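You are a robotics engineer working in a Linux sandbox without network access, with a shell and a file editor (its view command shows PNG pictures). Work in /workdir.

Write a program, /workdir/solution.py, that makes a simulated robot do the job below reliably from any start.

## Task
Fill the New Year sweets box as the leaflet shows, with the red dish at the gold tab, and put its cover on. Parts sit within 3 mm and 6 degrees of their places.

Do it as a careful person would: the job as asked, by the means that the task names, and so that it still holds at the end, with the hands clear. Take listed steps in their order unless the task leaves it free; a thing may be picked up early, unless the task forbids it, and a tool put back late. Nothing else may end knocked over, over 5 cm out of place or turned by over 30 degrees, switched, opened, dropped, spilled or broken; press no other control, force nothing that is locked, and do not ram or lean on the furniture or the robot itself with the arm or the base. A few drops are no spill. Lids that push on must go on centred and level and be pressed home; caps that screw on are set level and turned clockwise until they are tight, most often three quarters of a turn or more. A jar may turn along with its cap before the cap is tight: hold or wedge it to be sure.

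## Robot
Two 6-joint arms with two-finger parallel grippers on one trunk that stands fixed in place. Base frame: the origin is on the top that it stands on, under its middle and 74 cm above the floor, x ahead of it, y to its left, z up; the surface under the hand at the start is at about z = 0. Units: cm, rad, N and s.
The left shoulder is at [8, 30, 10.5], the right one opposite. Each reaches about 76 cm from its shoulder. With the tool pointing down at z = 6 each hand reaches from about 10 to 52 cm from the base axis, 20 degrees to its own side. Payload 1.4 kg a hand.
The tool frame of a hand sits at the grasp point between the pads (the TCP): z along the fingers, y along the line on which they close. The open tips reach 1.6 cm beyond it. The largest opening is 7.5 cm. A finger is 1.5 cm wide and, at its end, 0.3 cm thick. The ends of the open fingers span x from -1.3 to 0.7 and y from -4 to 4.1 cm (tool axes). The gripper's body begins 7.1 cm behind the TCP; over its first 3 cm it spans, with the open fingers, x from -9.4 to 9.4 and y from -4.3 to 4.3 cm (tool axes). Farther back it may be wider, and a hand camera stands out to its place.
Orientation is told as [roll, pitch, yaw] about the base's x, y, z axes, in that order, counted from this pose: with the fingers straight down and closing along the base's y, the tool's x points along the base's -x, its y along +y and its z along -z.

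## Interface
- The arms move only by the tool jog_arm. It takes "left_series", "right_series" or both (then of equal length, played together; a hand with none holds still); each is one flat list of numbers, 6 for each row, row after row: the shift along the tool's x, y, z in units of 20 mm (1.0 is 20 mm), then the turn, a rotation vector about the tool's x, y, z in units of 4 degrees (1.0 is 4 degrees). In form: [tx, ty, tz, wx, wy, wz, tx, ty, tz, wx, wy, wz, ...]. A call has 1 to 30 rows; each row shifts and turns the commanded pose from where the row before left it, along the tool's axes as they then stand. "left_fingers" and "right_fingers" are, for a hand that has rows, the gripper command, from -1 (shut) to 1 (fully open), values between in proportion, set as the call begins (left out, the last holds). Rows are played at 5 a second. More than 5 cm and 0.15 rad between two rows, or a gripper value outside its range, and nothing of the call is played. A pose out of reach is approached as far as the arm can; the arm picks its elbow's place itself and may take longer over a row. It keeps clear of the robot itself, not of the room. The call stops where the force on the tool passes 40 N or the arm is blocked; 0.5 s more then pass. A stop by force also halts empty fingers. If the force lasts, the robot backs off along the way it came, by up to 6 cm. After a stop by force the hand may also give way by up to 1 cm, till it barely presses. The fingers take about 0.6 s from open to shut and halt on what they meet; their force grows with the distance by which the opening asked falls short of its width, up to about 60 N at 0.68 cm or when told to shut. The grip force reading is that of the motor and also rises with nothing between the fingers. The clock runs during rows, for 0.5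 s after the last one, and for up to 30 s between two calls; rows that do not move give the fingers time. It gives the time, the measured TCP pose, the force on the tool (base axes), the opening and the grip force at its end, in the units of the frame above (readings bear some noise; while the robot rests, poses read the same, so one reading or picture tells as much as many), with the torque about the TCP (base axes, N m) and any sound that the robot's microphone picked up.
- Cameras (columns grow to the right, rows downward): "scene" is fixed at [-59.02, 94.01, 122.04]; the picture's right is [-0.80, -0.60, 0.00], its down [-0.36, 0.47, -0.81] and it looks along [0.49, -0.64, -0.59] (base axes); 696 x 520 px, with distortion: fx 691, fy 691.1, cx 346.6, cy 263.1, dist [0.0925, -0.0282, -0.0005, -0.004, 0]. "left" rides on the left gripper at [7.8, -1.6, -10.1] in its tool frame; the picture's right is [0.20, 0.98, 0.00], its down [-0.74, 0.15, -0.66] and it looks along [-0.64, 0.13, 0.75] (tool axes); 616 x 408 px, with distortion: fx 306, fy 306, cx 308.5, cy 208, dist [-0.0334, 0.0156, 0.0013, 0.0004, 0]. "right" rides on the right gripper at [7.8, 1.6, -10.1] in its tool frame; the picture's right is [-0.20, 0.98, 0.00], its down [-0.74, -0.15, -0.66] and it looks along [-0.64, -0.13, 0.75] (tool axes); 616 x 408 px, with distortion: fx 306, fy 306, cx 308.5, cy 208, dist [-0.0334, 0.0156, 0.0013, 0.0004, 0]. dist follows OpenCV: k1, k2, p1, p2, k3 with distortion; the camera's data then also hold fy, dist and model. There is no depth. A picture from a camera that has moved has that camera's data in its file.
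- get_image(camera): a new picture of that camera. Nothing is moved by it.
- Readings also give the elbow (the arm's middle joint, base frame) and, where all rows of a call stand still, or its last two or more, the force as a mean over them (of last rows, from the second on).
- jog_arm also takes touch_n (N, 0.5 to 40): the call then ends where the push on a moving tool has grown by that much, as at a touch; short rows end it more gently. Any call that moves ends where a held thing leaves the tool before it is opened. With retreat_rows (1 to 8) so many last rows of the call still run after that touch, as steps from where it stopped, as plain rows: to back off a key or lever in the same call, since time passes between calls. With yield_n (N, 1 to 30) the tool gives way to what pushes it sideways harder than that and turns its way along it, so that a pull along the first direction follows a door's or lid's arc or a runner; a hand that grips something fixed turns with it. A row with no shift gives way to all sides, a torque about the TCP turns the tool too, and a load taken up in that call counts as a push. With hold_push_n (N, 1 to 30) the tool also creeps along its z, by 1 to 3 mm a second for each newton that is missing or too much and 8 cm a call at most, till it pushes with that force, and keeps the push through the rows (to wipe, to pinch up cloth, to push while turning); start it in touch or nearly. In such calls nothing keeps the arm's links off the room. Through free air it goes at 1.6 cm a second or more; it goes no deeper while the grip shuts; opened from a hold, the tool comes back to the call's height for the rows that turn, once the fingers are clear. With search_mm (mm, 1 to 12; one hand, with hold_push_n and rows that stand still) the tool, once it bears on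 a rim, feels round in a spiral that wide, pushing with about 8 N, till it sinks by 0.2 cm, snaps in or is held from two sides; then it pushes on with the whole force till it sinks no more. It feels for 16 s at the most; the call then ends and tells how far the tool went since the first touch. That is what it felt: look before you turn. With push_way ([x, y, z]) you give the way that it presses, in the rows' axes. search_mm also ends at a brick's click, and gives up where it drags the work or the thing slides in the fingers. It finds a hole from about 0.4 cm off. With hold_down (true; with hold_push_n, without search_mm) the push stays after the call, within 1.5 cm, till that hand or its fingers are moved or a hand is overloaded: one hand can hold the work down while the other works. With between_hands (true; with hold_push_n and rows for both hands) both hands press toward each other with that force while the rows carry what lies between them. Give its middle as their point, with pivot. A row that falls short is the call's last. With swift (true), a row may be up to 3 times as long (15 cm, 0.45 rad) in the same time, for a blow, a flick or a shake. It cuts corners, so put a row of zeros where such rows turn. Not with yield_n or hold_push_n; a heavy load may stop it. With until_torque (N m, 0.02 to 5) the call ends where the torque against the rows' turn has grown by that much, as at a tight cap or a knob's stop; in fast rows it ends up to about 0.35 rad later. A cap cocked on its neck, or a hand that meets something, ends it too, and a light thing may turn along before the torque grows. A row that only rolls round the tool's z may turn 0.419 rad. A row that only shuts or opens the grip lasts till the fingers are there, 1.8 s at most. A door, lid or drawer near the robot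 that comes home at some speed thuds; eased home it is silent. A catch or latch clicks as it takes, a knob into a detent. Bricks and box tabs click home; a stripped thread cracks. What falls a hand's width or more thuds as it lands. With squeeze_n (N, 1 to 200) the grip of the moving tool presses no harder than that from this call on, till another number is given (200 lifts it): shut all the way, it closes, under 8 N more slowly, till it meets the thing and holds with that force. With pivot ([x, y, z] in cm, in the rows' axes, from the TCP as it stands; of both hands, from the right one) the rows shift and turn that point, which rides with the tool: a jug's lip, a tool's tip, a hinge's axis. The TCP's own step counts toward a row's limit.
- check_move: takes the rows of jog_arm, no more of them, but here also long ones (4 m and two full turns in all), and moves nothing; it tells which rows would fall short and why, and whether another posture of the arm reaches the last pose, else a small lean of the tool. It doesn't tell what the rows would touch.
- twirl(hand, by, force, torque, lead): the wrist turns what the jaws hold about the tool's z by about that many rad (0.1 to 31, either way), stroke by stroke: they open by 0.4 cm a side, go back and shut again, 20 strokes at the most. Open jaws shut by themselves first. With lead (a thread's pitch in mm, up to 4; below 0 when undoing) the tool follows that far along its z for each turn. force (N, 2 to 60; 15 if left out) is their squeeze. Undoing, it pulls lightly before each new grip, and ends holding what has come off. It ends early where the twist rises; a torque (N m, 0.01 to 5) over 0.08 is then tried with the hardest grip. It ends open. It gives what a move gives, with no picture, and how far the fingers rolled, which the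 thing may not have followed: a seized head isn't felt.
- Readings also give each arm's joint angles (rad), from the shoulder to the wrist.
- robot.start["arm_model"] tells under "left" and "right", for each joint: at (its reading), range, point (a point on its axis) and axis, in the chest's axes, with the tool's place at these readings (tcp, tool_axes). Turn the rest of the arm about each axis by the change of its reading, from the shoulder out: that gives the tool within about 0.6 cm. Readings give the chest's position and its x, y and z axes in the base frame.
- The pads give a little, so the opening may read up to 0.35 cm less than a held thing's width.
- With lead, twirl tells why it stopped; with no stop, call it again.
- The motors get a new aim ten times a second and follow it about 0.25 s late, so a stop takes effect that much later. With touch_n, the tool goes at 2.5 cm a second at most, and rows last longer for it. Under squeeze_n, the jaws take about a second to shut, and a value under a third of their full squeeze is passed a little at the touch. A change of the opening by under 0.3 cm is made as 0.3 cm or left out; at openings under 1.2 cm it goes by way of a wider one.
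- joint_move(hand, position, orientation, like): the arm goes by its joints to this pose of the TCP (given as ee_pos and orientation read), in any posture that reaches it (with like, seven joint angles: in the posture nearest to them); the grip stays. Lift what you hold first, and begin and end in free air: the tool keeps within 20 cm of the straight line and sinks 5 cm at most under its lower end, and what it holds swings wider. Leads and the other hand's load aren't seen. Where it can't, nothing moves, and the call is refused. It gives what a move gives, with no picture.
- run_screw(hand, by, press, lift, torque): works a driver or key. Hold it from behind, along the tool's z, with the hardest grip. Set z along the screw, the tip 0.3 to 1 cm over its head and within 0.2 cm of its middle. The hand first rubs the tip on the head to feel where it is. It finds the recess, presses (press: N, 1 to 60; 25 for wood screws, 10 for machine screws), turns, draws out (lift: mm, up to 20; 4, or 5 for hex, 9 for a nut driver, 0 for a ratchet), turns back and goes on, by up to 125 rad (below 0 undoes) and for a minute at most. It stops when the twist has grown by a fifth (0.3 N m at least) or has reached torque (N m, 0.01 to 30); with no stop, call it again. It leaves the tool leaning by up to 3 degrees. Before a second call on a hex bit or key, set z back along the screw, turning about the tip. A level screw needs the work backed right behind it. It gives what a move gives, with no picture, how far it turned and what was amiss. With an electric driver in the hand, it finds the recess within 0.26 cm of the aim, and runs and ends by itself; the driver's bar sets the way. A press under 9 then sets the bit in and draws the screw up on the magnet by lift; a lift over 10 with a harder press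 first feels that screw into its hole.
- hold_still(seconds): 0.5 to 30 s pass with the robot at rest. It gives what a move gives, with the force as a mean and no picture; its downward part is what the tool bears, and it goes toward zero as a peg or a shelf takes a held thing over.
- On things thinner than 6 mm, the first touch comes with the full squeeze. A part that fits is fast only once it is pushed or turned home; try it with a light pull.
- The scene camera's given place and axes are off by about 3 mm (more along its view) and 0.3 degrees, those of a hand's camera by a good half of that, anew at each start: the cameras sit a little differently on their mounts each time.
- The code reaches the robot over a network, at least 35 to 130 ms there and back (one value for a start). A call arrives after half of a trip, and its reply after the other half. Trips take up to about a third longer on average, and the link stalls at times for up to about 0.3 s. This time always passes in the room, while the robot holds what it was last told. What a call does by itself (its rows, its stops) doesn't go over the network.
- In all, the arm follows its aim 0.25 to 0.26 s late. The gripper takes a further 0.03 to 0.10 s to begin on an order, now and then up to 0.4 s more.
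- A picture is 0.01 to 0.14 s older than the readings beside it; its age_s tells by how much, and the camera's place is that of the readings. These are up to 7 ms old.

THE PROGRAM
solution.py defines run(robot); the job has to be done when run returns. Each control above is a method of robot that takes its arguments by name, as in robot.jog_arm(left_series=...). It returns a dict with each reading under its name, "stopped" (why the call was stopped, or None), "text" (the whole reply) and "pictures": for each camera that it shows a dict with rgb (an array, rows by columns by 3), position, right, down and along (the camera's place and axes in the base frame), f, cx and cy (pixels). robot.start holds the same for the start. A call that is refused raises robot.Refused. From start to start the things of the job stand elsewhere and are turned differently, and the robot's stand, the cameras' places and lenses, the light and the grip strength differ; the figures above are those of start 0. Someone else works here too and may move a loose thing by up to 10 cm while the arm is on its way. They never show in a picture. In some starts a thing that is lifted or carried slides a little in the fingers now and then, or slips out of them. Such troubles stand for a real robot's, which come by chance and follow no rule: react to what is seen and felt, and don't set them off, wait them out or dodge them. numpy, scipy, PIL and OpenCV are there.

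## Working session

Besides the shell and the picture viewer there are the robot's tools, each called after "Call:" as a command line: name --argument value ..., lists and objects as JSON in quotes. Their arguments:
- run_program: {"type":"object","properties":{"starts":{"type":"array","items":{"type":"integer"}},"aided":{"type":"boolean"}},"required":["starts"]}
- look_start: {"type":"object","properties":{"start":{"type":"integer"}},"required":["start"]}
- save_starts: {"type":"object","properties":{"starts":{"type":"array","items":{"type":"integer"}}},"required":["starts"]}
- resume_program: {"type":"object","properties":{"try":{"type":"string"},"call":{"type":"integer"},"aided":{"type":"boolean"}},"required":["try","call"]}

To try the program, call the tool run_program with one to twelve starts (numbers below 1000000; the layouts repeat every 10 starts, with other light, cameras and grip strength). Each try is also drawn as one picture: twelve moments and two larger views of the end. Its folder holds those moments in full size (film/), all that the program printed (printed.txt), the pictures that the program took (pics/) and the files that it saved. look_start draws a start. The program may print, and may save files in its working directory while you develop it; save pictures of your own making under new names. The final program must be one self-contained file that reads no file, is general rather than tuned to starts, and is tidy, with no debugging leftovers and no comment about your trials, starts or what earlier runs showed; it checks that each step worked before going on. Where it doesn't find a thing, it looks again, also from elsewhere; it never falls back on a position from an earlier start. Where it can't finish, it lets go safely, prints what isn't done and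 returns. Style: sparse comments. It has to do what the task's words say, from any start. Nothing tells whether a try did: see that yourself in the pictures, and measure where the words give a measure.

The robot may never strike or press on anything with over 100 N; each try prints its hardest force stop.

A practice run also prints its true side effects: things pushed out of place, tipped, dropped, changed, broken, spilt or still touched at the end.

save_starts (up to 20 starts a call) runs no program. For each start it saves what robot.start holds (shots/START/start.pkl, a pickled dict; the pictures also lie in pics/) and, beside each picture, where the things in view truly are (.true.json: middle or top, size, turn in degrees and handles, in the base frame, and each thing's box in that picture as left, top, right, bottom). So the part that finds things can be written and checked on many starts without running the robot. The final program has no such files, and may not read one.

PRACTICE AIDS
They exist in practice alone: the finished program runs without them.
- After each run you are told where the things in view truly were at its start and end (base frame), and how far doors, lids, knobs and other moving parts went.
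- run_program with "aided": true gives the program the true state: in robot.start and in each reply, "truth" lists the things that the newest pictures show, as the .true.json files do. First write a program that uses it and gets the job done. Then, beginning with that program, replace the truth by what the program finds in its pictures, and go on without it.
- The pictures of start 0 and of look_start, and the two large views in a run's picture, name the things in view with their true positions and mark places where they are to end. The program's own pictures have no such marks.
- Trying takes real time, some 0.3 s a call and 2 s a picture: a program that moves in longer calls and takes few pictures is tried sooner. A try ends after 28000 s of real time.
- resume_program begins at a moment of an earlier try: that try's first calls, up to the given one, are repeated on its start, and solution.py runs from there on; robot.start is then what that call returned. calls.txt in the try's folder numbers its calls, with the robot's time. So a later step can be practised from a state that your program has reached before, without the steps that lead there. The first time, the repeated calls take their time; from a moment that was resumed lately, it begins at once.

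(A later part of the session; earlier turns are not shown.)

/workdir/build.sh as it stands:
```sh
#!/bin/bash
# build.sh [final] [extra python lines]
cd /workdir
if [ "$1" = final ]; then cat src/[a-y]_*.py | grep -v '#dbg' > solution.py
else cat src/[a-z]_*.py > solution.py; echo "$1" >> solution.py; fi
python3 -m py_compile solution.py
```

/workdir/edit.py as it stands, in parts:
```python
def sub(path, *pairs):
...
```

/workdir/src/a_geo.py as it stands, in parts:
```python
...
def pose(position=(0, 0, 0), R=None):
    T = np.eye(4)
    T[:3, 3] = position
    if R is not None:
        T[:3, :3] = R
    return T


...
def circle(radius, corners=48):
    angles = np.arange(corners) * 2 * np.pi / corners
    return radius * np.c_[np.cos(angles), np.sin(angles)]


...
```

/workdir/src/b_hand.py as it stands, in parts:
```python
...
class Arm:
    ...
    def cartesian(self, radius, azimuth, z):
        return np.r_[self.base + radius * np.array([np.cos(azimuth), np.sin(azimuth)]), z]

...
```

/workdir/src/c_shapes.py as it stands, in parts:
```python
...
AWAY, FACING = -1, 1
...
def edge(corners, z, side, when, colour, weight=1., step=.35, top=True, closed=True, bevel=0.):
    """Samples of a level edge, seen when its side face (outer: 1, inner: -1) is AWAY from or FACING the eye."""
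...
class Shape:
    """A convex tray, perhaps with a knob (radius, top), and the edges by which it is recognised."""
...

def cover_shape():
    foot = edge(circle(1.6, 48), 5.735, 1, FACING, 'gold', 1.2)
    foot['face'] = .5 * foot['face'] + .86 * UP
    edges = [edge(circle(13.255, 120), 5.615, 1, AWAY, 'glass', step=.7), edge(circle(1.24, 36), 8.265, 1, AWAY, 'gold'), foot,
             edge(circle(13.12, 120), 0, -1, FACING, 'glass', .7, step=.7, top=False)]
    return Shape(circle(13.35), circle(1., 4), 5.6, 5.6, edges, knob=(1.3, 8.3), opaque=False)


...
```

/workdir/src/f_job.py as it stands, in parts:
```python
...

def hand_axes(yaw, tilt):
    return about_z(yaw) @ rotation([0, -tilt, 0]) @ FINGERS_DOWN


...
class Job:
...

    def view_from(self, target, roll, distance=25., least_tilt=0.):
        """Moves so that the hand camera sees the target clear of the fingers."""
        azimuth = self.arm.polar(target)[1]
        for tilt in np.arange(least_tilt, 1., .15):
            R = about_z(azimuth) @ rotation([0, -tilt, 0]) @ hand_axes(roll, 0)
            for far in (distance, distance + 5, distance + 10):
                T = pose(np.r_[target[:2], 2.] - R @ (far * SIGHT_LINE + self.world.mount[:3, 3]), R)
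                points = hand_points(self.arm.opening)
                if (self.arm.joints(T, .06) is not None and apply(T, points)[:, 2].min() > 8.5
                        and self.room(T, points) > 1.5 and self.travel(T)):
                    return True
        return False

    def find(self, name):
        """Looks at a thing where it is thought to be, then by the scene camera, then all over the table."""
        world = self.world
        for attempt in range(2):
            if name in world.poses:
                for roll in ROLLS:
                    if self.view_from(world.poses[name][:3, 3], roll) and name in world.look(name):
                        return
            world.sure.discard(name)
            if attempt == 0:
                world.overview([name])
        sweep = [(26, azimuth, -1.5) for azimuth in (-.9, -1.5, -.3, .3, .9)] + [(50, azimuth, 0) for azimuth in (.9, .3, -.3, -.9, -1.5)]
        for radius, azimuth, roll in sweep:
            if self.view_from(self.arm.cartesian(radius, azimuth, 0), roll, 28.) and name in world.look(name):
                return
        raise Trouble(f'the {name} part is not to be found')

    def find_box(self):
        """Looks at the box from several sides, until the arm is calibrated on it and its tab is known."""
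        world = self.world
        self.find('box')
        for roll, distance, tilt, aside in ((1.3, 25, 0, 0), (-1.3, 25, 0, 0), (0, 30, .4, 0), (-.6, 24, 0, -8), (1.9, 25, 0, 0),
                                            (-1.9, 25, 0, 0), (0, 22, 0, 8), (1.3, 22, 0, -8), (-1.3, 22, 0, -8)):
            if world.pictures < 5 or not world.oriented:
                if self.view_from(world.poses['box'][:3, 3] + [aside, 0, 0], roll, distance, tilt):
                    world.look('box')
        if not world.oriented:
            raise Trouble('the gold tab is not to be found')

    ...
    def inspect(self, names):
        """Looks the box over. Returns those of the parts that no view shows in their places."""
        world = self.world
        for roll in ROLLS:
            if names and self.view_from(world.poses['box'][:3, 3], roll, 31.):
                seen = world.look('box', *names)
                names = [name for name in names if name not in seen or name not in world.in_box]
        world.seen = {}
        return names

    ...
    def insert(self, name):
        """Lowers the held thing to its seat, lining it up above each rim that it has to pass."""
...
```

```bash
cd /workdir; cat src/a_geo.py src/b_chain.py src/b_hand.py src/z_debug.py; cat inject.py brief2.sh check.py edit.py
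```

```text
"""Fills the New Year sweets box and puts its cover on. Lengths are in cm, angles in rad."""
import functools
import itertools

import cv2
import numpy as np

UP = np.array([0., 0., 1.])
FINGERS_DOWN = np.diag([-1., 1., -1.])


class Trouble(Exception):
    """A step did not work."""


class Slipped(Trouble):
    """The held thing has left the fingers."""


# ---------------------------------------------------------------- geometry

def rotation(vector):
    return cv2.Rodrigues(np.asarray(vector, float))[0]


def rotation_vector(R):
    return cv2.Rodrigues(np.ascontiguousarray(R))[0].ravel()


def about_z(angle):
    return rotation([0, 0, angle])


def wrap(angle):
    return (angle + np.pi) % (2 * np.pi) - np.pi


def pose(position=(0, 0, 0), R=None):
    T = np.eye(4)
    T[:3, 3] = position
    if R is not None:
        T[:3, :3] = R
    return T


def upright(x, y, yaw, z=0.):
    return pose([x, y, z], about_z(yaw))


def yaw_of(T):
    return np.arctan2(T[1, 0] - T[0, 1], T[0, 0] + T[1, 1])


def lean_of(T):
    return np.arccos(np.clip(T[2, 2], -1, 1))


def raised(T, height, way=UP):
    return pose(height * way) @ T


def inv(T):
    return pose(-T[:3, :3].T @ T[:3, 3], T[:3, :3].T)


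def apply(T, points):
    return points @ T[:3, :3].T + T[:3, 3]


def nudged(T, change):
    return T @ pose(change[:3], rotation(change[3:]))


def difference(A, B):
    D = inv(A) @ B
    return np.r_[D[:3, 3], rotation_vector(D[:3, :3])]


def length(vectors):
    return np.linalg.norm(vectors, axis=-1)


def ramp(x, low, high):
    return np.clip((x - low) / (high - low), 0, 1)


def circle(radius, corners=48):
    angles = np.arange(corners) * 2 * np.pi / corners
    return radius * np.c_[np.cos(angles), np.sin(angles)]


def at_height(points, z):
    return np.concatenate([points, np.full(points.shape[:-1] + (1,), z)], -1)


# ---------------------------------------------------------------- the arm

class Chain:
    """Kinematics. Joints: azimuth, shoulder, elbow, wrist pitch, wrist side tilt, roll."""

    def __init__(self, start, side):
        model, used = start['arm_model'][side], [0, 1, 3, 4, 5, 6]
        chest = np.array(start['chest position'])
        self.home = np.array(model['at'])[used]
        self.limits = np.array(model['range'])[used]
        self.points = p = np.array(model['point'])[used] + chest
        axes = np.array(model['axis'])[used]
        self.axes = a = axes / length(axes)[:, None]
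        u, _, vt = np.linalg.svd(np.array(model['tool_axes']).T)
        self.tool = pose(np.array(model['tcp']) + chest, u @ vt)
        wrist = p[5] + a[5] * ((p[4] - p[5]) @ a[5])
        self.wrist = apply(inv(self.tool), wrist)
        self.outward = np.cross(a[1], UP)
        self.links = [self.planar(v) for v in (p[1] - p[0], p[2] - p[1], p[3] - p[2], wrist - p[3])]

    def planar(self, vector):
        return complex(vector[2], vector @ self.outward)

    def frames(self, q):
        motions = [pose(p - R @ p, R) for p, R in zip(self.points, map(rotation, self.axes * (q - self.home)[:, None]))]
        return list(itertools.accumulate(motions, np.matmul))

    def forward(self, q):
        return self.frames(q)[-1] @ self.tool

    def inverse(self, T):
        wrist = apply(T, self.wrist) - self.points[0]
        azimuth = np.arctan2(wrist[1], wrist[0]) - np.arctan2(self.outward[1], self.outward[0])
        R = about_z(-azimuth) @ T[:3, :3] @ self.tool[:3, :3].T
        pitch_axis, side_axis, roll_axis = self.axes[[1, 4, 5]]
        pointing = R @ roll_axis
        handed = pitch_axis @ np.cross(side_axis, roll_axis)
        side = np.arcsin(np.clip(pitch_axis @ pointing * np.sign(handed), -1, 1))
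        side -= np.arctan(pitch_axis @ roll_axis / handed)
        sideways = rotation(side_axis * side)
        pitch = np.angle(self.planar(pointing) / self.planar(sideways @ roll_axis))
        roll = rotation_vector((rotation(pitch_axis * pitch) @ sideways).T @ R) @ roll_axis
        foot, upper, fore, hand = self.links
        span = complex(wrist[2], np.hypot(*wrist[:2])) - foot - hand * np.exp(1j * pitch)
        cosine = (abs(span) ** 2 - abs(upper) ** 2 - abs(fore) ** 2) / (2 * abs(upper) * abs(fore))
        if abs(cosine) > 1:
            return None
        bend = np.arccos(cosine)
        rise = np.angle(span) - np.angle(abs(upper) + abs(fore) * np.exp(1j * bend))
        shoulder = rise - np.angle(upper)
        elbow = rise + bend - np.angle(fore) - shoulder
        q = self.home + [azimuth * self.axes[0][2], shoulder, elbow, pitch - shoulder - elbow, side, roll]
        middle = self.limits.mean(1)
        return middle + wrap(q - middle)

    def margin(self, q):
        return min((q - self.limits[:, 0]).min(), (self.limits[:, 1] - q).min())


# Sections of a finger in tool axes: z, back x, front x, thickness at the back and at the front.
FINGER = np.array([[1.6, -.5, .9, .25, .25], [-1.27, -2.75, .78, .4, .66], [-5.45, -6.2, .75, .9, 2.4], [-7.1, -9.4, .75, 1.2, 2.4]])
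BITE = np.array([-.1, 0, .9])
FULL_OPENING = 7.5
BODY = np.array([*itertools.product((-9.4, -4, 1.5), (-5, 0, 5), (-7.1, -10)),
                 *itertools.product((-11, -4.4, 2), (-4, 4), (-14, -19)),
                 *itertools.product((6.8, 10), (0, 3.4), (-9, -12.5))])


def finger_sections(opening, side):
    return np.array([[[back, side * opening / 2, z], [front, side * opening / 2, z],
                      [front, side * (opening / 2 + thick), z], [back, side * (opening / 2 + thin), z]]
                     for z, back, front, thin, thick in FINGER])


def finger_tips(opening):
    sections = np.hstack([finger_sections(opening, side)[:2] for side in (1, -1)])
    return np.vstack([sections[0] + (sections[1] - sections[0]) * share for share in (0, .15, .3)])


def hand_points(opening):
    points = [BODY]
    for side in (1, -1):
        sections = finger_sections(opening, side)
        points += [a + (b - a) * share for a, b in zip(sections, sections[1:]) for share in np.linspace(0, 1, 6)]
    return np.vstack(points)


class Arm:
    """Moves one arm. Joint vectors are motor readings; poses are corrected by offsets and shift."""

    def __init__(self, robot, side):
        self.robot, self.side = robot, side
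        self.chain = Chain(robot.start, side)
        self.offsets, self.shift, self.lag = np.zeros(6), np.zeros(3), np.zeros(6)
        self.note(robot.start)
        self.aim, self.gripping = self.q, False

    def note(self, reply):
        roll, pitch, yaw = reply[self.side + '_orientation']
        R = about_z(yaw) @ rotation([0, pitch, 0]) @ rotation([roll, 0, 0]) @ FINGERS_DOWN
        self.reading = pose(reply[self.side + '_ee_pos'], R)
        q = self.chain.inverse(self.reading)
        self.q = np.array(reply[self.side + '_joint angles'])[[0, 1, 3, 4, 5, 6]] if q is None else q
        self.opening, self.support = reply[self.side + '_opening'], reply[self.side + '_wrist_force'][2]
        self.reply = reply  #dbg

    @property
    def base(self):
        return self.chain.points[0][:2] + self.shift[:2]

    def polar(self, point):
        x, y = point[:2] - self.base
        return np.hypot(x, y), np.arctan2(y, x)

    def cartesian(self, radius, azimuth, z):
        return np.r_[self.base + radius * np.array([np.cos(azimuth), np.sin(azimuth)]), z]

    def tool(self, q=None):
        return pose(self.shift) @ self.chain.forward((self.q if q is None else q) + self.offsets)

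    def joints(self, T, margin=.03):
        q = self.chain.inverse(pose(-self.shift) @ T)
        if q is None or self.chain.margin(q - self.offsets) < margin:
            return None
        return q - self.offsets

    def series(self, path, start):
        poses = [self.chain.forward(q) for q in [start, *path]]
        steps = np.array([difference(a, b) for a, b in zip(poses, poses[1:])])
        return {self.side + '_series': (steps / ([2] * 3 + [np.radians(4)] * 3)).ravel().tolist()}

    def can_follow(self, path):
        coarse = path[::-1][::len(path) // 30 + 1][::-1]
        return 'every row is in reach' in self.robot.check_move(**self.series(coarse, self.aim))

    def play(self, path, pace=3., **options):
        """Follows the joint vectors and comes to rest. Returns False if the arm was stopped or fell short."""
        rows = []
        for a, b in zip([self.aim, *path], path):
            step = difference(self.chain.forward(a), self.chain.forward(b))
            count = int(max(length(step[:3]) / pace, length(step[3:]) / .125, np.abs(b - a).max() / .125)) + 1
            rows += [a + (b - a) * (i + 1) / count for i in range(count)]
        rows.append(rows[-1])
        for first in range(0, len(rows), 30):
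            part = rows[first:first + 30]
            reply = self.robot.jog_arm(**self.series(part, self.aim), **options)
            self.note(reply)
            stopped = reply['stopped'] or any('out of reach' in key for key in reply)
            self.aim = self.q if stopped else part[-1]
            if stopped: debug('STOP', reply['stopped'], [(k, reply[k]) for k in reply if 'reach' in k], self.tool()[:3, 3], self.opening)  #dbg
            if self.gripping and (self.opening < .08 or 'left the tool' in (reply['stopped'] or '')):
                raise Slipped('it has slipped out of the fingers')
            if stopped:
                return False
        return True

    def grip(self, opening):
        self.gripping = False
        if abs(opening - self.opening) > .15:
            self.play([self.aim] * 4, **{self.side + '_fingers': 2 * opening / FULL_OPENING - 1})
        self.gripping = opening == 0

    def reach(self, T):
        q = self.joints(T, .005)
        if q is None:
            raise Trouble('a pose is out of reach')
        return q

    def arrive(self, T, tolerance=.08, tries=4):
        """Comes down on T, every joint always from the same side, so that friction's lag repeats and is learnt."""
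        q = self.reach(T)
        run_up = self.reach(raised(T, .8)) - q
        run_up[1:4] = np.sign(run_up[1:4]) * np.maximum(np.abs(run_up[1:4]), .018)
        run_up[[0, 4, 5]] = .016
        for _ in range(tries):
            if not self.play([q + run_up - self.lag] * 2 + [q - self.lag]):
                return False
            miss = self.tool()[:3, 3] - T[:3, 3]
            self.lag = np.clip(self.lag + .75 * (self.q - q), -.06, .06)
            debug('  arrive', miss * 10, self.lag * 1e3)  #dbg
            if length(miss * [1, 1, .4]) < tolerance:
                break
        return True

    def lower(self, T, step=.8, way=UP):
        """Goes down to T in short steps, or until it bears on something. Returns how far above T the tool stayed."""
        height, in_air = (self.tool() - T)[:3, 3] @ way, self.support
        for rest in [*np.linspace(height, 0, int(abs(height) / step) + 2)[1:], 0, 0]:
            goal = raised(T, rest, way)
            q = self.reach(goal)
            free = self.play([q - self.lag], pace=.5)
            miss, bearing = (self.tool() - goal)[2, 3], self.support - in_air > 2.5
            debug('  lower', round(rest, 2), (self.tool() - goal)[:3, 3] * 10, self.reply[self.side + '_wrist_force'], self.opening)  #dbg
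            if not free or miss > (.35 if bearing else 1.) or rest == 0 and (bearing or miss < .25):
                break
            self.lag = self.lag + (.4 if rest else .7) * (self.q - q)
        return (self.tool() - T)[:3, 3] @ way

    def rise(self, height, way=UP):
        start = self.tool()
        path = [self.joints(raised(start, h, way), .005) for h in np.linspace(0, height, int(height) + 2)[1:]]
        path = list(itertools.takewhile(lambda q: q is not None, path))
        return bool(path) and self.play([q - self.lag * [1, 0, 0, 0, 1, 1] for q in path])


import pickle, time
LOG = []
np.set_printoptions(precision=2, suppress=True, linewidth=220)
ROBOT = []
def debug(*a):
    with open('debug.txt', 'a') as f: print(*[round(float(x), 2) if isinstance(x, (float, np.floating)) else x for x in a], file=f)
def log_view(view, q, fits, w=None):
    e = dict(picture={k: v for k, v in view.picture.items() if k != 'rgb'}, camera=view.camera, q=q)
    e['jpg'] = cv2.imencode('.png', view.picture['rgb'])[1]
    e['fits'] = {n: (f.pose, f.quality, f.count, f.expected) for n, f in fits.items()}
    if w:
        e.update(opening=w.arm.opening, poses=dict(w.poses), sure=set(w.sure), held=w.held, in_hand=w.in_hand, in_box=dict(w.in_box), cal=np.r_[w.arm.offsets, w.arm.shift, w.mount_error], mount=w.mount, leaflet=w.leaflet, n=w.pictures)
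        debug('LOOK', len(LOG), 't', w.arm.reply['clock'], 'tcp', w.arm.tool(q)[:3, 3], ' '.join(f'{n}:{f.quality:.2f}/{f.count:.0f}' for n, f in fits.items()))
    LOG.append(e)
    with open('log.pkl', 'ab') as f: pickle.dump(e, f)
import sys, types
def _register():
    m = types.ModuleType(__name__); m.__dict__.update(globals()); sys.modules[__name__] = m
def save_state(job, tag):
    _register()
    robot = job.robot
    job.robot = job.arm.robot = job.world.robot = None
    pickle.dump(job, open(f'state_{tag}.pkl', 'wb'))
    job.robot = job.arm.robot = job.world.robot = robot
    debug('STATE', tag, 'clock', job.arm.reply['clock'], 'pictures', job.world.pictures)
def load_state(robot, path):
    _register()
    job = pickle.load(open(path, 'rb'))
    job.robot = job.arm.robot = job.world.robot = robot
    return job
import random
_play = Arm.play
_rng = random.Random()
def play(self, path, pace=3., **o):
    if self.gripping and pace == 2.2 and len(path) > 4 and _rng.random() < P_DROP:
        k = max(1, int(len(path) * _rng.uniform(.3, 1.1)))
        _play(self, path[:k], pace)
        debug('DROP at', self.tool()[:3, 3])
        w = self.opening
        self.gripping = False
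        _play(self, [self.aim] * 2, right_fingers=2 * (w + 1.5) / 7.5 - 1)
        _play(self, [self.aim] * 4, right_fingers=-1)
        self.gripping = True
        return _play(self, path[k:] or [self.aim], pace)
    return _play(self, path, pace, **o)
Arm.play = play
#!/bin/bash
for d in runs/$1*; do echo "== $d $(cat $d/printed.txt | tail -3)"; grep "TROUBLE\|SLIP\|staged\|allowed\|STOP\|ROUTE\|new stay\|^bottom\|insert.* [34] \[\|DROP" $d/debug.txt -h | awk '!/^bottom/ || /^bottom/ {if ($0 ~ /^bottom/) {s=$0; gsub(/[\[\]]/," ",s); split(s,a," "); if (a[4]<3) next}; print}' | cut -c1-200; done
"""check.py: reads 'truly, at the end' lines on stdin or from file and prints seat errors"""
import re,sys,numpy as np
N={'ginger dish':0,'lotus seed dish':1,'coconut dish':2,'melon seed dish':3,'kumquat dish':4,'winter melon dish':5}
for line in sys.stdin:
    T={m[0].strip():(np.array(eval(m[1])),float(m[2])) for m in re.findall(r'([a-z ]+) middle (\[[^]]*\]), turned (-?[\d.]+)',line)}
    if 'lacquer sweets box' not in T: continue
    c,y=T['lacquer sweets box'];a=np.radians(y-90);c=c[:2]-.9*np.array([np.cos(a),np.sin(a)]);out=[]
    for n,k in N.items():
        b=a+k*np.pi/3;p,t=T[n];out.append(f"{np.linalg.norm(p[:2]-c-8.25*np.array([np.cos(b),np.sin(b)]))*10:.1f}/{(t+90-np.degrees(b)+180)%360-180:.0f}/{p[2]}")
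    for n in('peanut dish','sweets box cover'): out.append(f"{np.linalg.norm(T[n][0][:2]-c)*10:.1f}/{T[n][0][2]}")
    print(*out)
def sub(path, *pairs):
    path='/workdir/src/'+path
    s=open(path).read()
    for a,b in pairs:
        if isinstance(a,tuple):
            assert s.count(a[0])==1,(path,a[0],s.count(a[0]))
            i=s.index(a[0]);j=s.index(a[1],i) if a[1] else len(s)
            s=s[:i]+b+s[j:]
        else:
            assert s.count(a)==1,(path,a,s.count(a))
            s=s.replace(a,b)
    open(path,'w').write(s)
```

```bash
cd /workdir; cat > /tmp/e.py <<'EOF'
import sys; sys.path.insert(0,'/workdir')
from edit import sub
sub('c_shapes.py',(("def cover_shape():","    return Shape(circle(13.35)"),'''def cover_shape():
    edges = [edge(circle(13.15, 120), 5.655, 1, AWAY, 'glass', step=.7, bevel=.785),
             edge(circle(13.41, 120), 5.305, 1, FACING, 'glass', step=.7, bevel=.785),
             edge(circle(13.15, 120), 0, -1, FACING, 'glass', .7, step=.7, top=False),
             edge(circle(1.235, 36), 8.245, 1, AWAY, 'gold'), edge(circle(1.61, 36), 5.72, 1, FACING, 'gold', bevel=1.05)]
'''))
sub('f_job.py',("    def view_from(self, target, roll, distance=25., least_tilt=0.):","    def view_from(self, target, roll, distance=25., least_tilt=0.):"),
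("T = pose(np.r_[target[:2], 2.] - R @","T = pose(target - R @"),
("self.view_from(world.poses[name][:3, 3], roll) and","self.view_from(aim_of(name, world.poses[name]), roll) and"),
("self.view_from(self.arm.cartesian(radius, azimuth, 0), roll, 28.)","self.view_from(self.arm.cartesian(radius, azimuth, 2.), roll, 28.)"),
("self.view_from(world.poses['box'][:3, 3] + [aside, 0, 0], roll","self.view_from(aim_of('box', world.poses['box']) + [aside, 0, 0], roll"),
("self.view_from(world.poses['box'][:3, 3], roll, 31.)","self.view_from(aim_of('box', world.poses['box']), roll, 31.)"),
("def hand_axes(yaw, tilt):","def aim_of(name, place):\n    return np.r_[place[:2, 3], 7. if name == 'cover' else 2.]\n\n\ndef hand_axes(yaw, tilt):"),
)
EOF
python3 /tmp/e.py && ./build.sh && echo ok; sed -n 280,295p src/e_world.py
```

```text
ok
    def calibrate(self):
        """Least squares for joint offsets, base shift, camera mount and the things' places, over all sightings."""
        arm, size = self.arm, 15 + 3 * len(self.history)
        for _ in range(4 if self.pictures < 8 else 2):
            normal, gradient = np.zeros((size, size)), np.zeros(size)
            for i, stay in enumerate(self.history):
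                own = np.arange(15 + 3 * i, 18 + 3 * i)
                columns = np.r_[:15, own]
                for q, seen, whiten, symmetry in stay.sightings:
                    miss, slopes = self.sighting_miss(q, seen, upright(*stay.place), symmetry)
                    miss, slopes = whiten @ miss, whiten @ slopes
                    weight = 1 / (1 + miss @ miss / (16 if self.pictures > 4 else 4000))
                    normal[np.ix_(columns, columns)] += weight * slopes.T @ slopes
                    gradient[columns] += weight * slopes.T @ miss
                normal[own, own] += .01
                if stay.anchor is not None:
```

Call:
run_program --starts '[31,33,28,29,30,32,34,35]'

```text
start 31: the program ran to its end; ended at 1191 s after 907 calls; force stops 0; side effects: none; picture: runs/018_start31/film.png
truly, at the start (base frame, cm): lacquer sweets box middle [26.9, -24.2, 1.5], turned -92.0 degrees; ginger dish middle [30.6, -61.7, 1.6], turned -86.0 degrees; lotus seed dish middle [45.1, -50.0, 1.6], turned -109.0 degrees; coconut dish middle [20.7, -46.0, 1.6], turned -95.0 degrees; melon seed dish middle [48.2, -69.8, 1.6], turned 66.0 degrees; kumquat dish middle [14.1, -59.9, 1.6], turned 5.0 degrees; winter melon dish middle [31.1, -45.8, 1.6], turned -91.0 degrees; peanut dish middle [48.8, -4.1, 2.5], turned -74.0 degrees; sweets box cover middle [42.0, 17.3, 4.2], turned -6.0 degrees
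truly, at the end (base frame, cm): lacquer sweets box middle [26.9, -24.2, 1.5], turned -92.0 degrees; ginger dish middle [19.4, -24.1, 2.6], turned 89.0 degrees; lotus seed dish middle [23.4, -31.4, 2.6], turned 148.0 degrees; coconut dish middle [31.7, -31.5, 2.6], turned -150.0 degrees; melon seed dish middle [35.9, -24.5, 2.6], turned -91.0 degrees; kumquat dish middle [32.1, -17.2, 2.6], turned -33.0 degrees; winter melon dish middle [23.8, -17.0, 2.6], turned 30.0 degrees; peanut dish middle [45.2, -19.7, 2.5], turned 101.0 degrees; sweets box cover middle [34.0, 7.6, 4.2], turned -2.0 degrees; folded pink t-shirt middle [25.3, 90.7, 5.2], turned -90.0 degrees; folded white t-shirt middle [26.0, 90.7, 3.1], turned -89.0 degrees; folded blue t-shirt middle [24.7, 91.3, 1.0], turned -91.0 degrees
Stopped: the cover part would not go in. Not in place: cover

start 33: the program ran to its end; ended at 1217 s after 942 calls; force stops 0; side effects: none; picture: runs/018_start33/film.png
truly, at the start (base frame, cm): lacquer sweets box middle [29.1, -21.5, 1.5], turned -88.0 degrees; ginger dish middle [31.1, -72.0, 1.6], turned 84.0 degrees; lotus seed dish middle [45.9, -47.5, 1.6], turned -104.0 degrees; coconut dish middle [10.6, -46.8, 1.6], turned 34.0 degrees; melon seed dish middle [60.5, -60.1, 1.6], turned 11.0 degrees; kumquat dish middle [8.1, -65.8, 1.6], turned 144.0 degrees; winter melon dish middle [31.4, -52.1, 1.6], turned -83.0 degrees; peanut dish middle [49.9, -10.9, 2.5], turned -87.0 degrees; sweets box cover middle [36.0, 12.7, 4.2], turned 72.0 degrees; leaflet middle [65.7, -26.6, 13.3], turned -90.0 degrees
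truly, at the end (base frame, cm): lacquer sweets box middle [17.0, 1.7, 1.5], turned -60.0 degrees; ginger dish middle [10.6, -2.0, 2.6], turned 120.0 degrees; lotus seed dish middle [17.8, -6.2, 2.6], turned -180.0 degrees; coconut dish middle [25.0, -1.9, 2.6], turned -121.0 degrees; melon seed dish middle [24.9, 6.2, 2.6], turned -59.0 degrees; kumquat dish middle [17.8, 10.3, 2.6], turned -1.0 degrees; winter melon dish middle [10.5, 6.3, 2.6], turned 60.0 degrees; peanut dish middle [17.7, 2.2, 3.5], turned -41.0 degrees; sweets box cover middle [38.2, -19.4, 4.2], turned 62.0 degrees; leaflet middle [65.7, -26.6, 13.3], turned -90.0 degrees
Stopped: the cover part would not go in. Not in place: cover

start 28: the program ran to its end; ended at 584 s after 434 calls; force stops 0; side effects: none; picture: runs/018_start28/film.png
truly, at the start (base frame, cm): lacquer sweets box middle [26.1, -22.7, 1.5], turned 179.0 degrees; ginger dish middle [28.9, -63.1, 1.6], turned -75.0 degrees; lotus seed dish middle [48.7, -45.9, 1.6], turned 72.0 degrees; coconut dish middle [15.6, -48.3, 1.6], turned -98.0 degrees; melon seed dish middle [44.2, -65.6, 1.6], turned 77.0 degrees; kumquat dish middle [11.2, -67.9, 1.6], turned 42.0 degrees; winter melon dish middle [30.7, -45.6, 1.6], turned -68.0 degrees; peanut dish middle [49.5, -14.1, 2.5], turned -92.0 degrees; sweets box cover middle [41.9, 15.9, 4.2], turned -117.0 degrees; leaflet middle [65.7, -26.3, 13.3], turned -90.0 degrees
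truly, at the end (base frame, cm): lacquer sweets box middle [26.1, -22.7, 1.5], turned 179.0 degrees; ginger dish middle [26.2, -15.4, 2.6], turned -1.0 degrees; lotus seed dish middle [18.9, -19.4, 2.6], turned 59.0 degrees; coconut dish middle [18.8, -27.6, 2.6], turned 119.0 degrees; melon seed dish middle [25.8, -32.0, 2.6], turned 179.0 degrees; kumquat dish middle [33.1, -28.1, 2.6], turned -121.0 degrees; winter melon dish middle [33.1, -19.7, 2.6], turned -61.0 degrees; peanut dish middle [26.0, -23.7, 3.5], turned -93.0 degrees; sweets box cover middle [26.0, -23.8, 5.2], turned -160.0 degrees; leaflet middle [65.7, -26.3, 13.3], turned -90.0 degrees; folded pink t-shirt middle [25.3, 90.7, 5.2], turned -90.0 degrees; folded white t-shirt middle [26.0, 90.7, 3.1], turned -89.0 degrees; folded blue t-shirt middle [24.7, 91.3, 1.0], turned -91.0 degrees

start 29: the program ran to its end; ended at 730 s after 607 calls; force stops 0; side effects: none; picture: runs/018_start29/film.png
truly, at the start (base frame, cm): lacquer sweets box middle [27.5, -21.4, 1.5], turned -89.0 degrees; ginger dish middle [30.6, -63.4, 1.6], turned -85.0 degrees; lotus seed dish middle [46.8, -45.7, 1.6], turned 81.0 degrees; coconut dish middle [17.7, -43.2, 1.6], turned 30.0 degrees; melon seed dish middle [44.5, -60.6, 1.6], turned -176.0 degrees; kumquat dish middle [12.8, -64.8, 1.6], turned -23.0 degrees; winter melon dish middle [33.4, -46.3, 1.6], turned -89.0 degrees; peanut dish middle [49.1, -15.3, 2.5], turned -83.0 degrees; sweets box cover middle [36.7, 12.7, 4.2], turned -175.0 degrees
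truly, at the end (base frame, cm): lacquer sweets box middle [23.9, -28.0, 1.5], turned -96.0 degrees; ginger dish middle [16.5, -27.3, 2.6], turned 84.0 degrees; lotus seed dish middle [19.9, -34.9, 2.6], turned 144.0 degrees; coconut dish middle [28.1, -35.8, 2.6], turned -156.0 degrees; melon seed dish middle [33.1, -29.0, 2.6], turned -95.0 degrees; kumquat dish middle [29.7, -21.5, 2.6], turned -36.0 degrees; winter melon dish middle [21.5, -20.7, 2.6], turned 24.0 degrees; peanut dish middle [24.9, -28.0, 4.0], turned -90.0 degrees; sweets box cover middle [34.4, 7.6, 4.2], turned -174.0 degrees; folded pink t-shirt middle [25.3, 90.7, 5.2], turned -90.0 degrees; folded white t-shirt middle [26.0, 90.7, 3.1], turned -89.0 degrees; folded blue t-shirt middle [24.7, 91.3, 1.0], turned -91.0 degrees; leaflet middle [66.0, -19.7, 13.3], turned -90.0 degrees
Stopped: the cover part would not go in. Not in place: cover

start 30: the program ran to its end; ended at 936 s after 727 calls; force stops 0; side effects: none; picture: runs/018_start30/film.png
truly, at the start (base frame, cm): lacquer sweets box middle [29.0, -21.0, 1.5], turned -87.0 degrees; ginger dish middle [29.8, -64.0, 1.6], turned -102.0 degrees; lotus seed dish middle [47.0, -45.7, 1.6], turned 178.0 degrees; coconut dish middle [17.7, -42.3, 1.6], turned -175.0 degrees; melon seed dish middle [46.6, -62.1, 1.6], turned 4.0 degrees; kumquat dish middle [4.6, -59.8, 1.6], turned -125.0 degrees; winter melon dish middle [33.2, -43.4, 1.6], turned -106.0 degrees; peanut dish middle [50.0, -9.0, 2.5], turned -89.0 degrees; sweets box cover middle [28.5, 11.9, 4.2], turned -177.0 degrees
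truly, at the end (base frame, cm): lacquer sweets box middle [29.0, -20.9, 1.5], turned -87.0 degrees; ginger dish middle [21.6, -21.4, 2.6], turned 93.0 degrees; lotus seed dish middle [26.0, -28.3, 2.6], turned 152.0 degrees; coconut dish middle [34.4, -27.9, 2.6], turned -147.0 degrees; melon seed dish middle [38.0, -20.5, 2.6], turned -87.0 degrees; kumquat dish middle [33.6, -13.7, 2.6], turned -28.0 degrees; winter melon dish middle [25.4, -13.9, 2.6], turned 33.0 degrees; peanut dish middle [46.2, -1.0, 2.5], turned -8.0 degrees; sweets box cover middle [29.1, 8.7, 4.2], turned -157.0 degrees
Stopped: the cover part would not go in. Not in place: cover

start 32: the program ran to its end; ended at 540 s after 390 calls; force stops 0; side effects: none; picture: runs/018_start32/film.png
truly, at the start (base frame, cm): lacquer sweets box middle [26.2, -24.2, 1.5], turned -90.0 degrees; ginger dish middle [28.9, -62.8, 1.6], turned 76.0 degrees; lotus seed dish middle [51.2, -55.6, 1.6], turned -16.0 degrees; coconut dish middle [7.1, -50.7, 1.6], turned -115.0 degrees; melon seed dish middle [55.6, -70.9, 1.6], turned -70.0 degrees; kumquat dish middle [7.1, -65.7, 1.6], turned -98.0 degrees; winter melon dish middle [35.3, -45.7, 1.6], turned -80.0 degrees; peanut dish middle [48.9, -14.8, 2.5], turned -88.0 degrees; sweets box cover middle [35.3, 10.8, 4.2], turned 175.0 degrees
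truly, at the end (base frame, cm): lacquer sweets box middle [26.2, -24.2, 1.5], turned -90.0 degrees; ginger dish middle [18.8, -24.2, 2.6], turned 91.0 degrees; lotus seed dish middle [23.0, -31.4, 2.6], turned 151.0 degrees; coconut dish middle [31.4, -31.4, 2.6], turned -150.0 degrees; melon seed dish middle [35.4, -24.1, 2.6], turned -90.0 degrees; kumquat dish middle [31.3, -17.0, 2.6], turned -30.0 degrees; winter melon dish middle [22.9, -17.0, 2.6], turned 30.0 degrees; peanut dish middle [27.0, -24.2, 3.5], turned -93.0 degrees; sweets box cover middle [27.0, -24.2, 5.2], turned 135.0 degrees; leaflet middle [65.9, -25.0, 13.3], turned -90.0 degrees

start 34: the program ran to its end; ended at 829 s after 708 calls; force stops 0; side effects: none; picture: runs/018_start34/film.png
truly, at the start (base frame, cm): lacquer sweets box middle [29.7, -23.9, 1.5], turned -178.0 degrees; ginger dish middle [30.3, -64.0, 1.6], turned -89.0 degrees; lotus seed dish middle [46.0, -49.6, 1.6], turned -109.0 degrees; coconut dish middle [17.8, -52.4, 1.6], turned 11.0 degrees; melon seed dish middle [50.6, -64.3, 1.6], turned -156.0 degrees; kumquat dish middle [14.7, -64.8, 1.6], turned -152.0 degrees; winter melon dish middle [34.5, -50.7, 1.6], turned -88.0 degrees; peanut dish middle [50.3, -14.0, 2.5], turned -86.0 degrees; sweets box cover middle [39.3, 10.4, 4.2], turned -71.0 degrees
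truly, at the end (base frame, cm): lacquer sweets box middle [23.4, -31.2, 1.5], turned -180.0 degrees; ginger dish middle [23.4, -23.8, 2.6], turned 0.0 degrees; lotus seed dish middle [16.3, -28.0, 2.6], turned 60.0 degrees; coconut dish middle [16.1, -36.2, 2.6], turned 119.0 degrees; melon seed dish middle [23.3, -40.5, 2.6], turned 179.0 degrees; kumquat dish middle [30.6, -36.2, 2.6], turned -118.0 degrees; winter melon dish middle [30.4, -28.0, 2.6], turned -60.0 degrees; peanut dish middle [23.4, -32.2, 3.5], turned -92.0 degrees; sweets box cover middle [41.1, 1.8, 4.2], turned -59.0 degrees; folded white t-shirt middle [26.0, 90.7, 3.1], turned -89.0 degrees; leaflet middle [66.2, -28.8, 13.3], turned -90.0 degrees; folded blue t-shirt middle [24.7, 91.3, 1.0], turned -91.0 degrees
Stopped: the cover part would not go in. Not in place: cover

start 35: the program ran to its end; ended at 477 s after 371 calls; force stops 0; side effects: none; picture: runs/018_start35/film.png
truly, at the start (base frame, cm): lacquer sweets box middle [29.1, -25.0, 1.5], turned -86.0 degrees; ginger dish middle [29.8, -63.4, 1.6], turned -84.0 degrees; lotus seed dish middle [42.2, -48.6, 1.6], turned -86.0 degrees; coconut dish middle [20.0, -47.0, 1.6], turned -87.0 degrees; melon seed dish middle [47.3, -72.9, 1.6], turned 23.0 degrees; kumquat dish middle [15.4, -62.9, 1.6], turned -131.0 degrees; winter melon dish middle [30.2, -47.2, 1.6], turned -92.0 degrees; peanut dish middle [50.0, -18.0, 2.5], turned -92.0 degrees; sweets box cover middle [36.3, 12.1, 4.2], turned -67.0 degrees
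truly, at the end (base frame, cm): lacquer sweets box middle [29.1, -25.0, 1.5], turned -86.0 degrees; ginger dish middle [21.7, -25.5, 2.6], turned 94.0 degrees; lotus seed dish middle [26.3, -32.2, 2.6], turned 154.0 degrees; coconut dish middle [34.7, -31.7, 2.6], turned -146.0 degrees; melon seed dish middle [38.4, -24.4, 2.6], turned -86.0 degrees; kumquat dish middle [33.7, -17.5, 2.6], turned -26.0 degrees; winter melon dish middle [25.5, -18.1, 2.6], turned 34.0 degrees; peanut dish middle [30.0, -24.9, 3.5], turned -102.0 degrees; sweets box cover middle [30.0, -24.9, 5.2], turned -114.0 degrees; leaflet middle [65.7, -27.8, 13.3], turned -90.0 degrees
```

```bash
cd /workdir; ./brief2.sh 018 | cut -c1-170 | head -230
```

```text
== runs/018_start28 
  new stay white 2.1
  new stay red 5.69
  new stay pink 1.88
  staged 5.56
  staged 5.9
TROUBLE cover it or the box does not show
== runs/018_start29 Stopped: the cover part would not go in. Not in place: cover
NO ROUTE [ 20.97 -18.44  23.62]
TROUBLE cover the box does not show
  new stay box 7.81
NO ROUTE [ 24.18 -27.13  15.42]
NO ROUTE [ 24.19 -27.11  15.42]
NO ROUTE [ 24.21 -27.24  15.42]
NO ROUTE [ 24.2  -27.09  15.42]
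NO ROUTE [ 24.23 -27.26  15.42]
NO ROUTE [ 24.21 -27.07  15.42]
TROUBLE cover there is no way to carry it
NO ROUTE [ 24.   -27.09  15.47]
NO ROUTE [ 24.02 -27.04  15.47]
NO ROUTE [ 24.09 -27.38  15.47]
NO ROUTE [ 24.05 -26.99  15.47]
NO ROUTE [ 24.13 -27.41  15.47]
NO ROUTE [ 24.08 -26.95  15.47]
TROUBLE cover there is no way to carry it
NO ROUTE [ 24.13 -27.13  15.4 ]
NO ROUTE [ 24.14 -27.1   15.4 ]
NO ROUTE [ 24.19 -27.3   15.4 ]
NO ROUTE [ 24.15 -27.07  15.4 ]
NO ROUTE [ 24.21 -27.31  15.4 ]
NO ROUTE [ 24.17 -27.04  15.4 ]
TROUBLE cover there is no way to carry it
NO ROUTE [ 24.   -27.09  15.57]
NO ROUTE [ 24.02 -27.04  15.57]
NO ROUTE [ 24.09 -27.39  15.57]
NO ROUTE [ 24.04 -26.99  15.57]
NO ROUTE [ 24.13 -27.43  15.57]
NO ROUTE [ 24.08 -26.94  15.57]
TROUBLE cover there is no way to carry it
NO ROUTE [ 23.99 -27.1   15.61]
NO ROUTE [ 24.01 -27.04  15.61]
NO ROUTE [ 24.04 -26.99  15.61]
NO ROUTE [ 24.09 -27.4   15.61]
NO ROUTE [ 24.14 -27.44  15.61]
NO ROUTE [ 24.07 -26.95  15.61]
TROUBLE cover there is no way to carry it
STOP stopped in row 8 (right hand): the held thing left the tool; the commanded pose is now the measured one [] [33.29  8.63 15.15] 0.0
SLIPPED cover it has slipped out of the fingers
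NO ROUTE [ 24.2  -27.16  15.41]
NO ROUTE [ 24.2  -27.14  15.41]
NO ROUTE [ 24.25 -27.26  15.41]
NO ROUTE [ 24.21 -27.12  15.41]
NO ROUTE [ 24.26 -27.27  15.41]
NO ROUTE [ 24.21 -27.11  15.41]
TROUBLE cover there is no way to carry it
NO ROUTE [ 23.99 -27.11  15.68]
NO ROUTE [ 24.01 -27.05  15.68]
NO ROUTE [ 24.1  -27.42  15.68]
NO ROUTE [ 24.03 -27.    15.68]
NO ROUTE [ 24.14 -27.45  15.68]
NO ROUTE [ 24.07 -26.96  15.68]
TROUBLE cover there is no way to carry it
STOP stopped in row 5 (right hand): the held thing left the tool; the commanded pose is now the measured one [] [33.55  8.81 13.05] 0.0
SLIPPED cover it has slipped out of the fingers
NO ROUTE [ 23.95 -27.12  15.48]
NO ROUTE [ 23.96 -27.05  15.48]
NO ROUTE [ 24.07 -27.46  15.48]
NO ROUTE [ 23.99 -26.99  15.48]
NO ROUTE [ 24.13 -27.5   15.48]
NO ROUTE [ 24.03 -26.94  15.48]
TROUBLE cover there is no way to carry it
NO ROUTE [ 23.96 -27.12  15.44]
NO ROUTE [ 23.98 -27.06  15.44]
NO ROUTE [ 24.08 -27.45  15.44]
NO ROUTE [ 24.   -27.    15.44]
NO ROUTE [ 24.13 -27.49  15.44]
NO ROUTE [ 24.04 -26.95  15.44]
TROUBLE cover there is no way to carry it
NO ROUTE [ 23.89 -27.1   15.48]
NO ROUTE [ 23.91 -27.02  15.48]
NO ROUTE [ 24.02 -27.51  15.48]
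NO ROUTE [ 23.94 -26.95  15.48]
NO ROUTE [ 24.09 -27.56  15.48]
NO ROUTE [ 23.99 -26.89  15.48]
TROUBLE cover there is no way to carry it
NO ROUTE [ 23.96 -27.13  15.51]
NO ROUTE [ 23.97 -27.07  15.51]
NO ROUTE [ 24.08 -27.47  15.51]
NO ROUTE [ 24.   -27.01  15.51]
NO ROUTE [ 24.14 -27.5   15.51]
NO ROUTE [ 24.03 -26.96  15.51]
TROUBLE cover there is no way to carry it
== runs/018_start30 Stopped: the cover part would not go in. Not in place: cover
  staged 5.19
TROUBLE cover it is not in sight
TROUBLE cover it is not in sight
TROUBLE cover it is not in sight
TROUBLE cover it is not in sight
TROUBLE cover it or the box does not show
TROUBLE cover it or the box does not show
TROUBLE cover it or the box does not show
TROUBLE cover it or the box does not show
TROUBLE cover it or the box does not show
STOP stopped in row 10 (right hand): the held thing left the tool; the commanded pose is now the measured one [] [30.6  -1.2  15.22] 0.0
SLIPPED cover it has slipped out of the fingers
NO ROUTE [28.   -4.4  18.64]
NO ROUTE [26.9  -5.68 17.88]
TROUBLE cover it or the box does not show
TROUBLE cover it is not in sight
STOP stopped in row 9 (right hand): the held thing left the tool; the commanded pose is now the measured one [] [27.42  9.45 16.22] 0.0
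SLIPPED cover it has slipped out of the fingers
TROUBLE cover it or the box does not show
== runs/018_start31 Stopped: the cover part would not go in. Not in place: cover
  staged 6.51
TROUBLE cover it or the box does not show
TROUBLE cover it or the box does not show
TROUBLE cover it or the box does not show
TROUBLE cover it or the box does not show
TROUBLE cover it or the box does not show
TROUBLE cover it or the box does not show
TROUBLE cover it or the box does not show
TROUBLE cover it or the box does not show
TROUBLE cover it or the box does not show
TROUBLE cover it or the box does not show
TROUBLE cover it or the box does not show
STOP None [('right hand out of reach, approached as far as the arm can', "row 1 (row 1: the arm can't take that pose from this posture; short by 0.0 cm and 0.052 rad)")] 
  not allowed 1.87 [32.97  8.9   8.14] [ 26.7  -23.17   9.2 ]
  not allowed 2.15 [32.9   8.83  8.12] [ 26.6  -23.19   9.18]
  not allowed 2.5 [33.04  8.98  8.11] [ 26.8  -23.15   9.17]
  not allowed 2.64 [32.85  8.77  8.08] [ 26.52 -23.2    9.14]
  not allowed 3.33 [32.81  8.72  8.02] [ 26.46 -23.21   9.08]
  not allowed 4.05 [32.77  8.67  7.93] [ 26.45 -22.8    8.99]
TROUBLE cover the fingers did not get down to it
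TROUBLE cover it or the box does not show
TROUBLE cover it or the box does not show
== runs/018_start32 
TROUBLE blue a pose is out of reach
  staged 5.2
  staged 7.17
== runs/018_start33 Stopped: the cover part would not go in. Not in place: cover
STOP stopped in row 7 (right hand): the held thing left the tool; the commanded pose is now the measured one [] [ 26.89 -51.64   8.49] 0.0
SLIPPED pink it has slipped out of the fingers
  new stay box 21.61
STOP stopped in row 13 (right hand): the held thing left the tool; the commanded pose is now the measured one [] [18.73 -0.88 10.12] 0.0
SLIPPED pink it has slipped out of the fingers
  new stay box 5.77
TROUBLE pink it has slid in the fingers
  new stay cover 6.5
TROUBLE pink it is not in sight
insert 2.65 3 [ 0.14  0.21 17.71] [-0.66  0.4   0.64] 0.25
bottom [-1.99  3.76  3.67] [ 0.95 -1.44  1.11]
STOP stopped in row 5 (right hand): the held thing left the tool; the commanded pose is now the measured one [] [ 17.45 -58.01   7.74] 0.0
SLIPPED white it has slipped out of the fingers
  staged 7.54
TROUBLE cover it or the box does not show
TROUBLE cover it is not in sight
TROUBLE cover it or the box does not show
TROUBLE cover it is not in sight
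TROUBLE cover it or the box does not show
TROUBLE cover it or the box does not show
TROUBLE cover it or the box does not show
STOP stopped in row 5 (right hand): the held thing left the tool; the commanded pose is now the measured one [] [ 37.76 -18.37  12.05] 0.0
SLIPPED cover it has slipped out of the fingers
TROUBLE cover it or the box does not show
TROUBLE cover it or the box does not show
TROUBLE cover it or the box does not show
TROUBLE cover it or the box does not show
TROUBLE cover it or the box does not show
TROUBLE cover it or the box does not show
== runs/018_start34 Stopped: the cover part would not go in. Not in place: cover
bottom [1.65 0.84 8.05] [-0.18 -1.34 -1.89]
TROUBLE yellow it or the box does not show
  new stay purple 6.56
TROUBLE cover it or the box does not show
NO ROUTE [ 22.58 -23.43  22.73]
TROUBLE cover the box does not show
  new stay box 9.78
STOP stopped in row 9 (right hand): the held thing left the tool; the commanded pose is now the measured one [] [38.74  3.12 14.97] 0.0
SLIPPED cover it has slipped out of the fingers
NO ROUTE [ 23.24 -31.96  15.41]
NO ROUTE [ 23.28 -32.41  15.41]
NO ROUTE [ 23.28 -31.91  15.41]
NO ROUTE [ 23.32 -32.46  15.41]
NO ROUTE [ 23.33 -31.86  15.41]
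NO ROUTE [ 23.21 -32.03  15.41]
TROUBLE cover there is no way to carry it
NO ROUTE [ 23.25 -31.97  15.54]
NO ROUTE [ 23.28 -32.4   15.54]
NO ROUTE [ 23.29 -31.92  15.54]
NO ROUTE [ 23.33 -32.45  15.54]
NO ROUTE [ 23.22 -32.03  15.54]
NO ROUTE [ 23.34 -31.87  15.54]
TROUBLE cover there is no way to carry it
NO ROUTE [ 23.25 -31.97  15.32]
NO ROUTE [ 23.28 -32.41  15.32]
NO ROUTE [ 23.29 -31.91  15.32]
NO ROUTE [ 23.22 -32.03  15.32]
NO ROUTE [ 23.33 -32.46  15.32]
NO ROUTE [ 23.34 -31.86  15.32]
TROUBLE cover there is no way to carry it
NO ROUTE [ 23.41 -32.09  15.89]
NO ROUTE [ 23.43 -32.06  15.89]
NO ROUTE [ 23.46 -32.3   15.89]
NO ROUTE [ 23.48 -32.33  15.89]
NO ROUTE [ 23.4  -32.12  15.89]
NO ROUTE [ 23.45 -32.03  15.89]
TROUBLE cover there is no way to carry it
NO ROUTE [ 23.28 -31.99  15.45]
NO ROUTE [ 23.31 -32.4   15.45]
NO ROUTE [ 23.31 -31.93  15.45]
NO ROUTE [ 23.36 -32.45  15.45]
NO ROUTE [ 23.25 -32.04  15.45]
NO ROUTE [ 23.36 -31.89  15.45]
TROUBLE cover there is no way to carry it
NO ROUTE [ 23.28 -31.98  15.4 ]
NO ROUTE [ 23.32 -32.41  15.4 ]
NO ROUTE [ 23.31 -31.93  15.4 ]
NO ROUTE [ 23.36 -32.45  15.4 ]
NO ROUTE [ 23.25 -32.04  15.4 ]
NO ROUTE [ 23.36 -31.89  15.4 ]
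TROUBLE cover there is no way to carry it
NO ROUTE [ 23.26 -31.97  15.34]
NO ROUTE [ 23.3  -32.42  15.34]
NO ROUTE [ 23.3  -31.92  15.34]
NO ROUTE [ 23.35 -32.47  15.34]
NO ROUTE [ 23.24 -32.04  15.34]
NO ROUTE [ 23.35 -31.87  15.34]
TROUBLE cover there is no way to carry it
NO ROUTE [ 23.33 -32.02  15.61]
NO ROUTE [ 23.36 -31.98  15.61]
```

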